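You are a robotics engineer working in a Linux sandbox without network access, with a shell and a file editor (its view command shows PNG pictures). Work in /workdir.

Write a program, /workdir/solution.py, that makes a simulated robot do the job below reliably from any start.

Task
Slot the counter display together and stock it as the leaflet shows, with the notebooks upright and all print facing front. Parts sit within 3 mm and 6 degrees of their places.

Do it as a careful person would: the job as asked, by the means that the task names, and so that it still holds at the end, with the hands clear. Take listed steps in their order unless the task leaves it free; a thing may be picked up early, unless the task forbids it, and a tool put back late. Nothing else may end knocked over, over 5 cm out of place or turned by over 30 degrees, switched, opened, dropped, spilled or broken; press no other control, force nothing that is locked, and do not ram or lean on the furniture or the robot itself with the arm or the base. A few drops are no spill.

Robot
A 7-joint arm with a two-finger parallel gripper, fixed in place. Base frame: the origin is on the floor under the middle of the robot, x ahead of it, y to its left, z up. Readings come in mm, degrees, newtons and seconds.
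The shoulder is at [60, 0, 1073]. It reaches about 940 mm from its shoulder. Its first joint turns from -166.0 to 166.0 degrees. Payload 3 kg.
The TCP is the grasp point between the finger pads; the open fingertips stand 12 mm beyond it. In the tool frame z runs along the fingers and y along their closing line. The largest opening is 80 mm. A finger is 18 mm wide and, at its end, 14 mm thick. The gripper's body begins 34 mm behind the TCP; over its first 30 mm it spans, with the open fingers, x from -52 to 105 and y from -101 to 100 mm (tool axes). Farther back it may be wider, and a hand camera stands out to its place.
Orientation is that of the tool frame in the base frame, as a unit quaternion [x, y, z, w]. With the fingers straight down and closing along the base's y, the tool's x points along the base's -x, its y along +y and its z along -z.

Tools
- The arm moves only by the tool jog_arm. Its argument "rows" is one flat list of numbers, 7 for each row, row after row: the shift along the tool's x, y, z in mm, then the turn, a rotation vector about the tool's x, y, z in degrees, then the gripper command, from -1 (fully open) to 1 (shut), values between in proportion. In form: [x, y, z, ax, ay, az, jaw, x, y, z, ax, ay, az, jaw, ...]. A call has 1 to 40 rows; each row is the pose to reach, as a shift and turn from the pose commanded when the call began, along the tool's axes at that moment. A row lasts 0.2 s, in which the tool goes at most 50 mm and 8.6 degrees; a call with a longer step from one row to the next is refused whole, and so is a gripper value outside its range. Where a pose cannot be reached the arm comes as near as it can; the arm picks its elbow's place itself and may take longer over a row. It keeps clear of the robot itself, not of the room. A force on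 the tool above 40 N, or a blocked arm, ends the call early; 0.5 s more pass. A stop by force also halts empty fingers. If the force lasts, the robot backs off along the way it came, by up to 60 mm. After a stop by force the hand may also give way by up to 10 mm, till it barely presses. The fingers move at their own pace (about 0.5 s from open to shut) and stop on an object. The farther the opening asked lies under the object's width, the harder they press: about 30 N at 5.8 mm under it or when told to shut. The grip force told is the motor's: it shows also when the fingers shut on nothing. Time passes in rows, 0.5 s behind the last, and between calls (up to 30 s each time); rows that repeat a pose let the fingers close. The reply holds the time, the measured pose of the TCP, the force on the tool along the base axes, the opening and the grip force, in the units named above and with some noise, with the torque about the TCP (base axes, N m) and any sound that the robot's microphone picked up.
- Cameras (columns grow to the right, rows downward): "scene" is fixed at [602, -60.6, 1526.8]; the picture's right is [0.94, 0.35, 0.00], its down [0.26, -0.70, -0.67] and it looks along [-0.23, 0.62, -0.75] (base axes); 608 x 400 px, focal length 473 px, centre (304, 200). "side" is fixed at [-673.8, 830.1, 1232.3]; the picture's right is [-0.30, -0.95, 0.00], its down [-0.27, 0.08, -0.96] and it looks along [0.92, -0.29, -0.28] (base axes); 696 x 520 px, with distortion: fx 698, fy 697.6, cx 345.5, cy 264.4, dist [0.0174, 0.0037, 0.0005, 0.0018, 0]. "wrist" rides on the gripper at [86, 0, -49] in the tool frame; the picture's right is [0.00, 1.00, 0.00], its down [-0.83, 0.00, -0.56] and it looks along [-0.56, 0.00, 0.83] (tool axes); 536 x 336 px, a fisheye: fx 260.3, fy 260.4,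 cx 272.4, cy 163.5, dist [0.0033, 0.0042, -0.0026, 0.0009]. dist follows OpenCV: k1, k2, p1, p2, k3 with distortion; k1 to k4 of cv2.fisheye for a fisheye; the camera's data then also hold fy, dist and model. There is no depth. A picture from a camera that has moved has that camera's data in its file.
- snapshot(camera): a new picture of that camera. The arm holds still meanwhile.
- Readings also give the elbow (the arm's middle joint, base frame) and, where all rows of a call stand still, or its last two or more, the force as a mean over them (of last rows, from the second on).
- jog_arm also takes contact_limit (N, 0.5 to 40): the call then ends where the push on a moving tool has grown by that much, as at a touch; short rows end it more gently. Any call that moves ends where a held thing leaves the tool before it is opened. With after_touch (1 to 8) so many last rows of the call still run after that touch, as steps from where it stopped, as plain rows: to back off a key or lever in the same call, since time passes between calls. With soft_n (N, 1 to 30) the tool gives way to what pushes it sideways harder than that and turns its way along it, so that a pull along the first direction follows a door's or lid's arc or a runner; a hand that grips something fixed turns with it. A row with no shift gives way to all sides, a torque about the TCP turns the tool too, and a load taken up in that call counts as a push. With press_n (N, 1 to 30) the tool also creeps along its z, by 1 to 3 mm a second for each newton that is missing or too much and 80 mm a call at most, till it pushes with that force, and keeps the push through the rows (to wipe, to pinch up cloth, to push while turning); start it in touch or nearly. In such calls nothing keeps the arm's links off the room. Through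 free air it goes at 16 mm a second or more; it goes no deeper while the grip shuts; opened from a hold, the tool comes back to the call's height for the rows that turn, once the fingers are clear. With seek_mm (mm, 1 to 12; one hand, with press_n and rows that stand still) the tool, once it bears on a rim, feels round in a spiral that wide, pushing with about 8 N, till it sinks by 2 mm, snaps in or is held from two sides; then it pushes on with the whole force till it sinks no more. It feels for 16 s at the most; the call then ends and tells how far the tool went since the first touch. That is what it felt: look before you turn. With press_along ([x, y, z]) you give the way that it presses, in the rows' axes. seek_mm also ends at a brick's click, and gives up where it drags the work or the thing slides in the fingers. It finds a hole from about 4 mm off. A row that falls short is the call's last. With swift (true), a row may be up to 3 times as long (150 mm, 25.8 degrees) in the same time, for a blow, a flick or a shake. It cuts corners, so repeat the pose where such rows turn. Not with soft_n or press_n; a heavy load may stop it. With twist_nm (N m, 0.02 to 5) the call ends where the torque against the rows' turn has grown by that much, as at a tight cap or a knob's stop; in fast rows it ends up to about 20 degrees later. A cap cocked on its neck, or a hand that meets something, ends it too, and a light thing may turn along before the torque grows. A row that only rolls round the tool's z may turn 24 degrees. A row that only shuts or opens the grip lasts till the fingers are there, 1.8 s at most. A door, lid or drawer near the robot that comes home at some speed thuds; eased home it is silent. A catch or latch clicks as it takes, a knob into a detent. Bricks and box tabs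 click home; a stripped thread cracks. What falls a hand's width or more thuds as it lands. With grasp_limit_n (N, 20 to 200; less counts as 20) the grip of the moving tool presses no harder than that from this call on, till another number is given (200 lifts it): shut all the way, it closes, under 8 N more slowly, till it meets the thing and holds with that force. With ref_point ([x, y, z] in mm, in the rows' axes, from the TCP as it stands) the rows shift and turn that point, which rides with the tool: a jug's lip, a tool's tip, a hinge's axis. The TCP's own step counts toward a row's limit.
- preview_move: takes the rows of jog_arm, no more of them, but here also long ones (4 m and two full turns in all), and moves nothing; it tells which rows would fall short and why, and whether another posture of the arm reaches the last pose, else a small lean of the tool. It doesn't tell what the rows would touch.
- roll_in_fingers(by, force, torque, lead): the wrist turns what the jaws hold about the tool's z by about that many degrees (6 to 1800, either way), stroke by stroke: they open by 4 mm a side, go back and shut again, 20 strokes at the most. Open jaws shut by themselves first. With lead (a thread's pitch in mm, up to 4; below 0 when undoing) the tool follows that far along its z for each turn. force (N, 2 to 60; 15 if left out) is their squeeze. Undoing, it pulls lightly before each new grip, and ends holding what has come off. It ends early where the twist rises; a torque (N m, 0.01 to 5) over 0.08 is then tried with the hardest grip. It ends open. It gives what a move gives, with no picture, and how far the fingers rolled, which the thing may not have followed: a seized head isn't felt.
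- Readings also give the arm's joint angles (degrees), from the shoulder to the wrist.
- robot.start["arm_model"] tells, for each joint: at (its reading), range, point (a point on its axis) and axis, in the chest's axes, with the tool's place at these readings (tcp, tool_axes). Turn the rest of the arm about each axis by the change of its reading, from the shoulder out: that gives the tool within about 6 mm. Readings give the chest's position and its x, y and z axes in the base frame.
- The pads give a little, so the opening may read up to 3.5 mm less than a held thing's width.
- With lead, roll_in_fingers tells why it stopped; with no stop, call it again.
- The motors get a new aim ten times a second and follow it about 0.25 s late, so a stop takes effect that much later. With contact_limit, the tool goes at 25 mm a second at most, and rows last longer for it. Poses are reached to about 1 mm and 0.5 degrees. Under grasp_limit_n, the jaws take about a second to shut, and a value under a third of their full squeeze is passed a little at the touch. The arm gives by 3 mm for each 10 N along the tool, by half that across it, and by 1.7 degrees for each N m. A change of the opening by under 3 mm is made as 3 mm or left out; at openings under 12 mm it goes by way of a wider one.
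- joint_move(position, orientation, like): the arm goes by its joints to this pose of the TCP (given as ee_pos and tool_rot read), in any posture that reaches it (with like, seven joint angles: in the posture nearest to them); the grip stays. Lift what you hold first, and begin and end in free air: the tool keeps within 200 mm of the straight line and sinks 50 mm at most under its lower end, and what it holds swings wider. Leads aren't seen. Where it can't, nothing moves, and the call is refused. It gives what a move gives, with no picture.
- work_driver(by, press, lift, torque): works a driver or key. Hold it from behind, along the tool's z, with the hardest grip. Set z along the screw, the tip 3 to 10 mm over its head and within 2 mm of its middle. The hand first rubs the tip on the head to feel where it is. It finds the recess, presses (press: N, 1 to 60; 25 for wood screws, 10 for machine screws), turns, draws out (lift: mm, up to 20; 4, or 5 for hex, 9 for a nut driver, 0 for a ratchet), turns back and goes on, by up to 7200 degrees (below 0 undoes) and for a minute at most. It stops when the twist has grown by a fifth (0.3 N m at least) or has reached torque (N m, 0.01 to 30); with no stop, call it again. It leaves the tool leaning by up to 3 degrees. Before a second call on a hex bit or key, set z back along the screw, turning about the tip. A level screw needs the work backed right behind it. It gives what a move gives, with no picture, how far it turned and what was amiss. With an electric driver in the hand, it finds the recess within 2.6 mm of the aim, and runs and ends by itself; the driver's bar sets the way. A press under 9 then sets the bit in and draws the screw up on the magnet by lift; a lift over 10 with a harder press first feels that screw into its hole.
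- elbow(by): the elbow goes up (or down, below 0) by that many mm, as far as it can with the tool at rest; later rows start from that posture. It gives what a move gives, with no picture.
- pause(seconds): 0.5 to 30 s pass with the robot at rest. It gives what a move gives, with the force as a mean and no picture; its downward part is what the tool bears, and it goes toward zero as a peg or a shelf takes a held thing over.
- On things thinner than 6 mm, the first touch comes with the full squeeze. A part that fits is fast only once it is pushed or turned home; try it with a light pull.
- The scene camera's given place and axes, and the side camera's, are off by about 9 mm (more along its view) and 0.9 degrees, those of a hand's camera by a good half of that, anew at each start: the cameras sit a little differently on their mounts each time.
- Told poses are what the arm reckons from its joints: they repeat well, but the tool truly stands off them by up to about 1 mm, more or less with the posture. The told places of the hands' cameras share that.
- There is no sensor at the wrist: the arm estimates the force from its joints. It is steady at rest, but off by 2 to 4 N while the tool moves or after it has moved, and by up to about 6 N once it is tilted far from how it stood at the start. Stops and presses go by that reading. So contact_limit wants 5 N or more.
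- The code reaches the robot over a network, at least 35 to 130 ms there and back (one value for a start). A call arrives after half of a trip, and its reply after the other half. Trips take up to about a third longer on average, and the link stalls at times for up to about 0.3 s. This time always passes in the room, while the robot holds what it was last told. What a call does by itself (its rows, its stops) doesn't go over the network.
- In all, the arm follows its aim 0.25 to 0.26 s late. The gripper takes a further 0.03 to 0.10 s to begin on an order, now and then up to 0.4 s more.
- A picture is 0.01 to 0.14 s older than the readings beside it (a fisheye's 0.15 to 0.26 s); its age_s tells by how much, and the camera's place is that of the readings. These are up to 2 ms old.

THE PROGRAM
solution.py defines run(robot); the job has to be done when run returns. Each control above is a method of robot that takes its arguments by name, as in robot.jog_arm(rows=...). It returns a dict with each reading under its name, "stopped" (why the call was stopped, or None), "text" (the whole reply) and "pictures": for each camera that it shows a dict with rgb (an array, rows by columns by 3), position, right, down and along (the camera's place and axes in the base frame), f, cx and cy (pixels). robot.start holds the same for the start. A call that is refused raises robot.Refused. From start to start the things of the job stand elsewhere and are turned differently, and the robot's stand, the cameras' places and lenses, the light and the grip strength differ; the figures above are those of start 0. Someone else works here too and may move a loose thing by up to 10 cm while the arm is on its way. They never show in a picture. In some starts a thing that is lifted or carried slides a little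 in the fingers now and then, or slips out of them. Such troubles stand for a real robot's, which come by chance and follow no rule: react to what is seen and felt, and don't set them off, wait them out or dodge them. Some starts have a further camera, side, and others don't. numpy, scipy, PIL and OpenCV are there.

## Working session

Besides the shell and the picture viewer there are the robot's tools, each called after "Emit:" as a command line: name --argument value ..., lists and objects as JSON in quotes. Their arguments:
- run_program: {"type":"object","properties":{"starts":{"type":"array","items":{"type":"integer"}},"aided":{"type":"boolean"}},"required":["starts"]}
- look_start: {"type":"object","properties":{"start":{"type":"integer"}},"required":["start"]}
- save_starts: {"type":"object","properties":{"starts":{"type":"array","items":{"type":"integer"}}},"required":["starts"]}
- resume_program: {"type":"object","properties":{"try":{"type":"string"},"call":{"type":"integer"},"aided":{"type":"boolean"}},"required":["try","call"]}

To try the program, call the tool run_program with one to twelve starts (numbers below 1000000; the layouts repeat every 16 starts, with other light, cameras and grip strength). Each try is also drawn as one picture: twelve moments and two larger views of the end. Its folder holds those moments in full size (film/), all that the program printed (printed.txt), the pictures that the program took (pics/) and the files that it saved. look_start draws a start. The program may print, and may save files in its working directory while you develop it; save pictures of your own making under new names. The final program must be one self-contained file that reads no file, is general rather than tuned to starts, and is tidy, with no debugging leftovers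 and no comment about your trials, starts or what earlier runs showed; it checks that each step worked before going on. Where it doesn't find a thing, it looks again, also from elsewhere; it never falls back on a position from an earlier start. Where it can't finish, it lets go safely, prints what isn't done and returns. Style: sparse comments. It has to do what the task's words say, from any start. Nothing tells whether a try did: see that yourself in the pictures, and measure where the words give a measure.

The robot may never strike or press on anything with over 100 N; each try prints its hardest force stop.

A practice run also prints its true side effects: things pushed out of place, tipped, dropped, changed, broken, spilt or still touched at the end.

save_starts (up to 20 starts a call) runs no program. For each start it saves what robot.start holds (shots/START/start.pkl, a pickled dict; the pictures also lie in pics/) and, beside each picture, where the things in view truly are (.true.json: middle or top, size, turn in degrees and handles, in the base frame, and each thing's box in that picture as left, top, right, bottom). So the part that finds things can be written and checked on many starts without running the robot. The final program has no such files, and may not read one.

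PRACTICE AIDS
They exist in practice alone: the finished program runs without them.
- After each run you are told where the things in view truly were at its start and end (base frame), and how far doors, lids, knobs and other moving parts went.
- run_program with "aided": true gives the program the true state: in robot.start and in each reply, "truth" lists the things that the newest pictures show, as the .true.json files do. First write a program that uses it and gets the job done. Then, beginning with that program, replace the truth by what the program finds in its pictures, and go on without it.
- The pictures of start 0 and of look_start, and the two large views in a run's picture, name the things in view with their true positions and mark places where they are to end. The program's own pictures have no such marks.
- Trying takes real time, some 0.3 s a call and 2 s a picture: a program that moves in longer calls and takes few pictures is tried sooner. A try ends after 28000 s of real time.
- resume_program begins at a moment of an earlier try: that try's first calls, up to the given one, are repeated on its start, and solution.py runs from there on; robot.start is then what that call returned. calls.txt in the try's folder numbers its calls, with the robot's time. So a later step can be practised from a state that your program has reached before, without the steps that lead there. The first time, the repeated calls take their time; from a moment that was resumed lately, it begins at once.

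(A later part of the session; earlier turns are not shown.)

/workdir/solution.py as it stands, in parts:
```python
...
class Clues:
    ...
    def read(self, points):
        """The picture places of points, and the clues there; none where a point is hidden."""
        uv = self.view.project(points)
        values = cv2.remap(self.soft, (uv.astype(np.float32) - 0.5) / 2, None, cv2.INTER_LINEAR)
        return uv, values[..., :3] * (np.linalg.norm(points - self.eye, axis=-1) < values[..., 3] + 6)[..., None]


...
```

View /workdir/tmp/a.png

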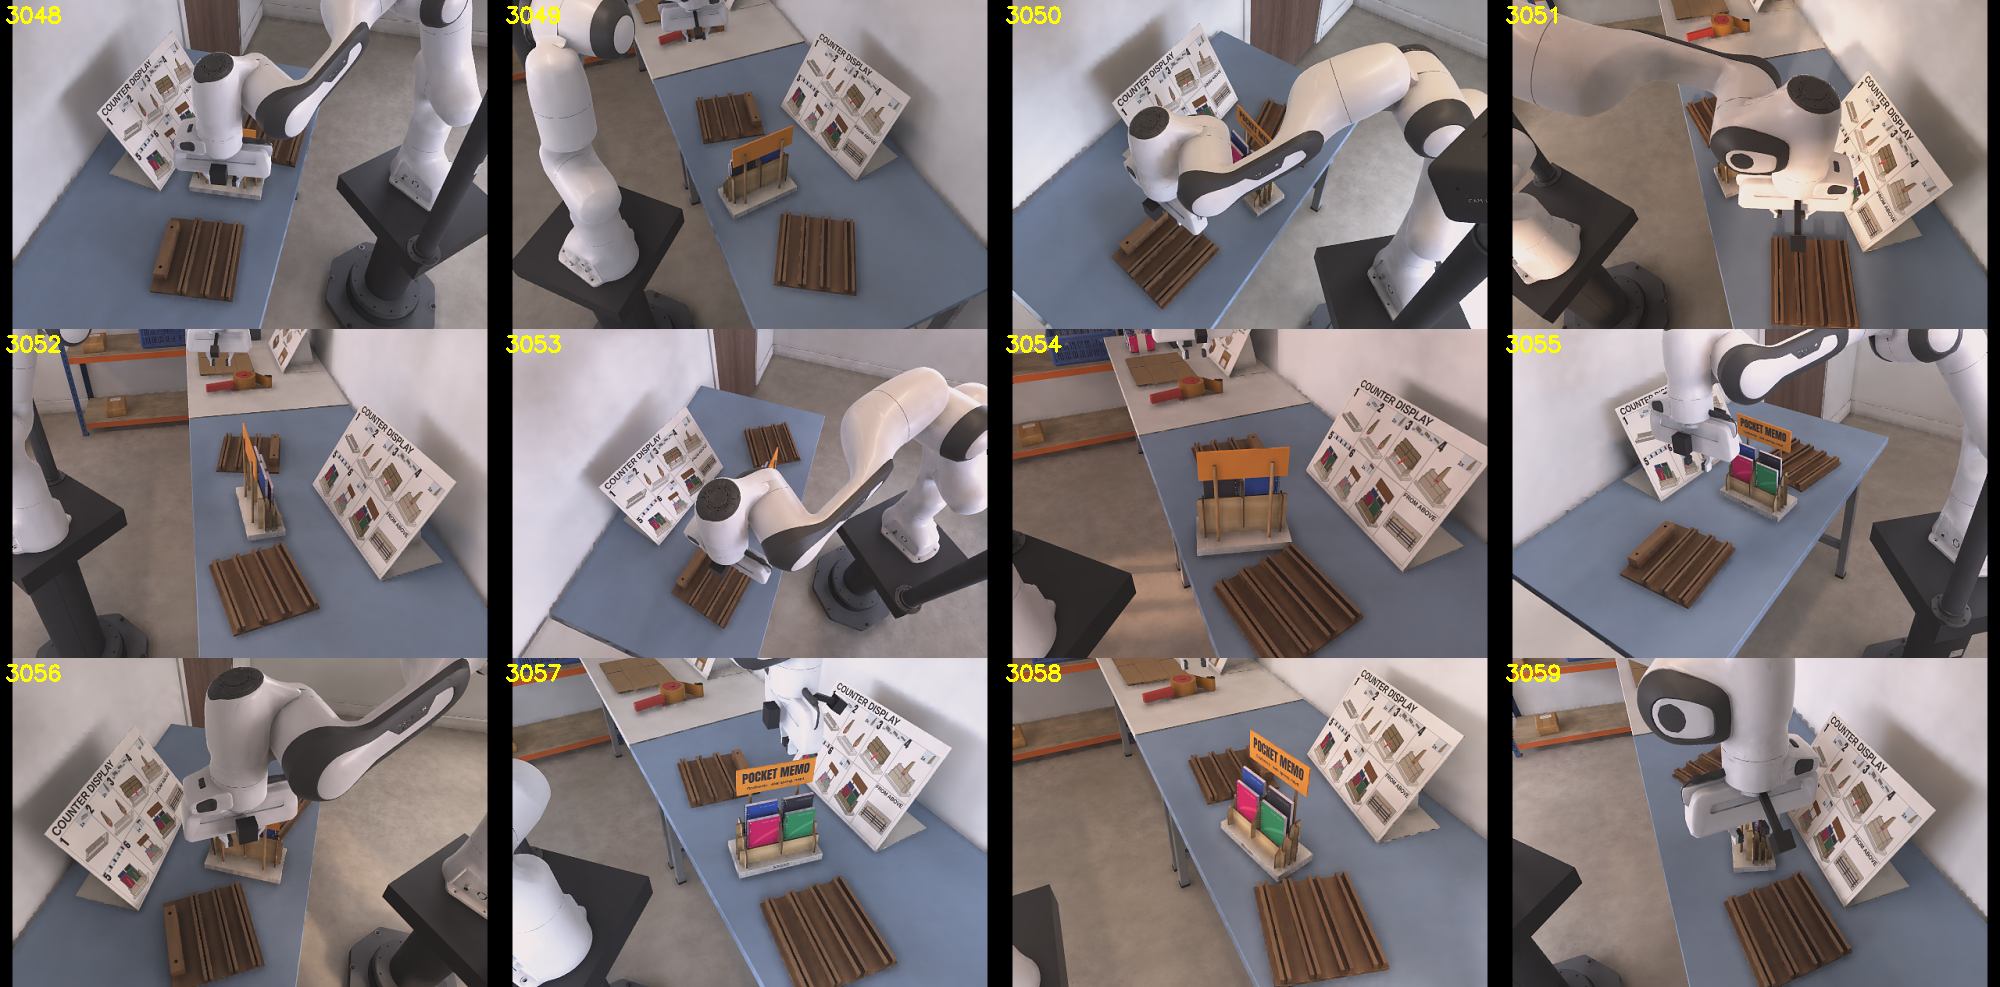

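```bash
cd /workdir && cmp solution.py tmp/solution_065.py && echo identical && python -c "import ast;ast.parse(open('solution.py').read());print('parses')" && wc -l solution.py && grep -nE "open\(|truth|pickle|imwrite|\.save\(|np\.load|import " solution.py
```

```text
identical
parses
2404 solution.py
6:import contextlib
7:import functools
8:import itertools
10:import cv2
11:import numpy as np
12:from scipy.ndimage import gaussian_filter1d
13:from scipy.spatial import ConvexHull, cKDTree
14:from scipy.spatial.transform import Rotation
```

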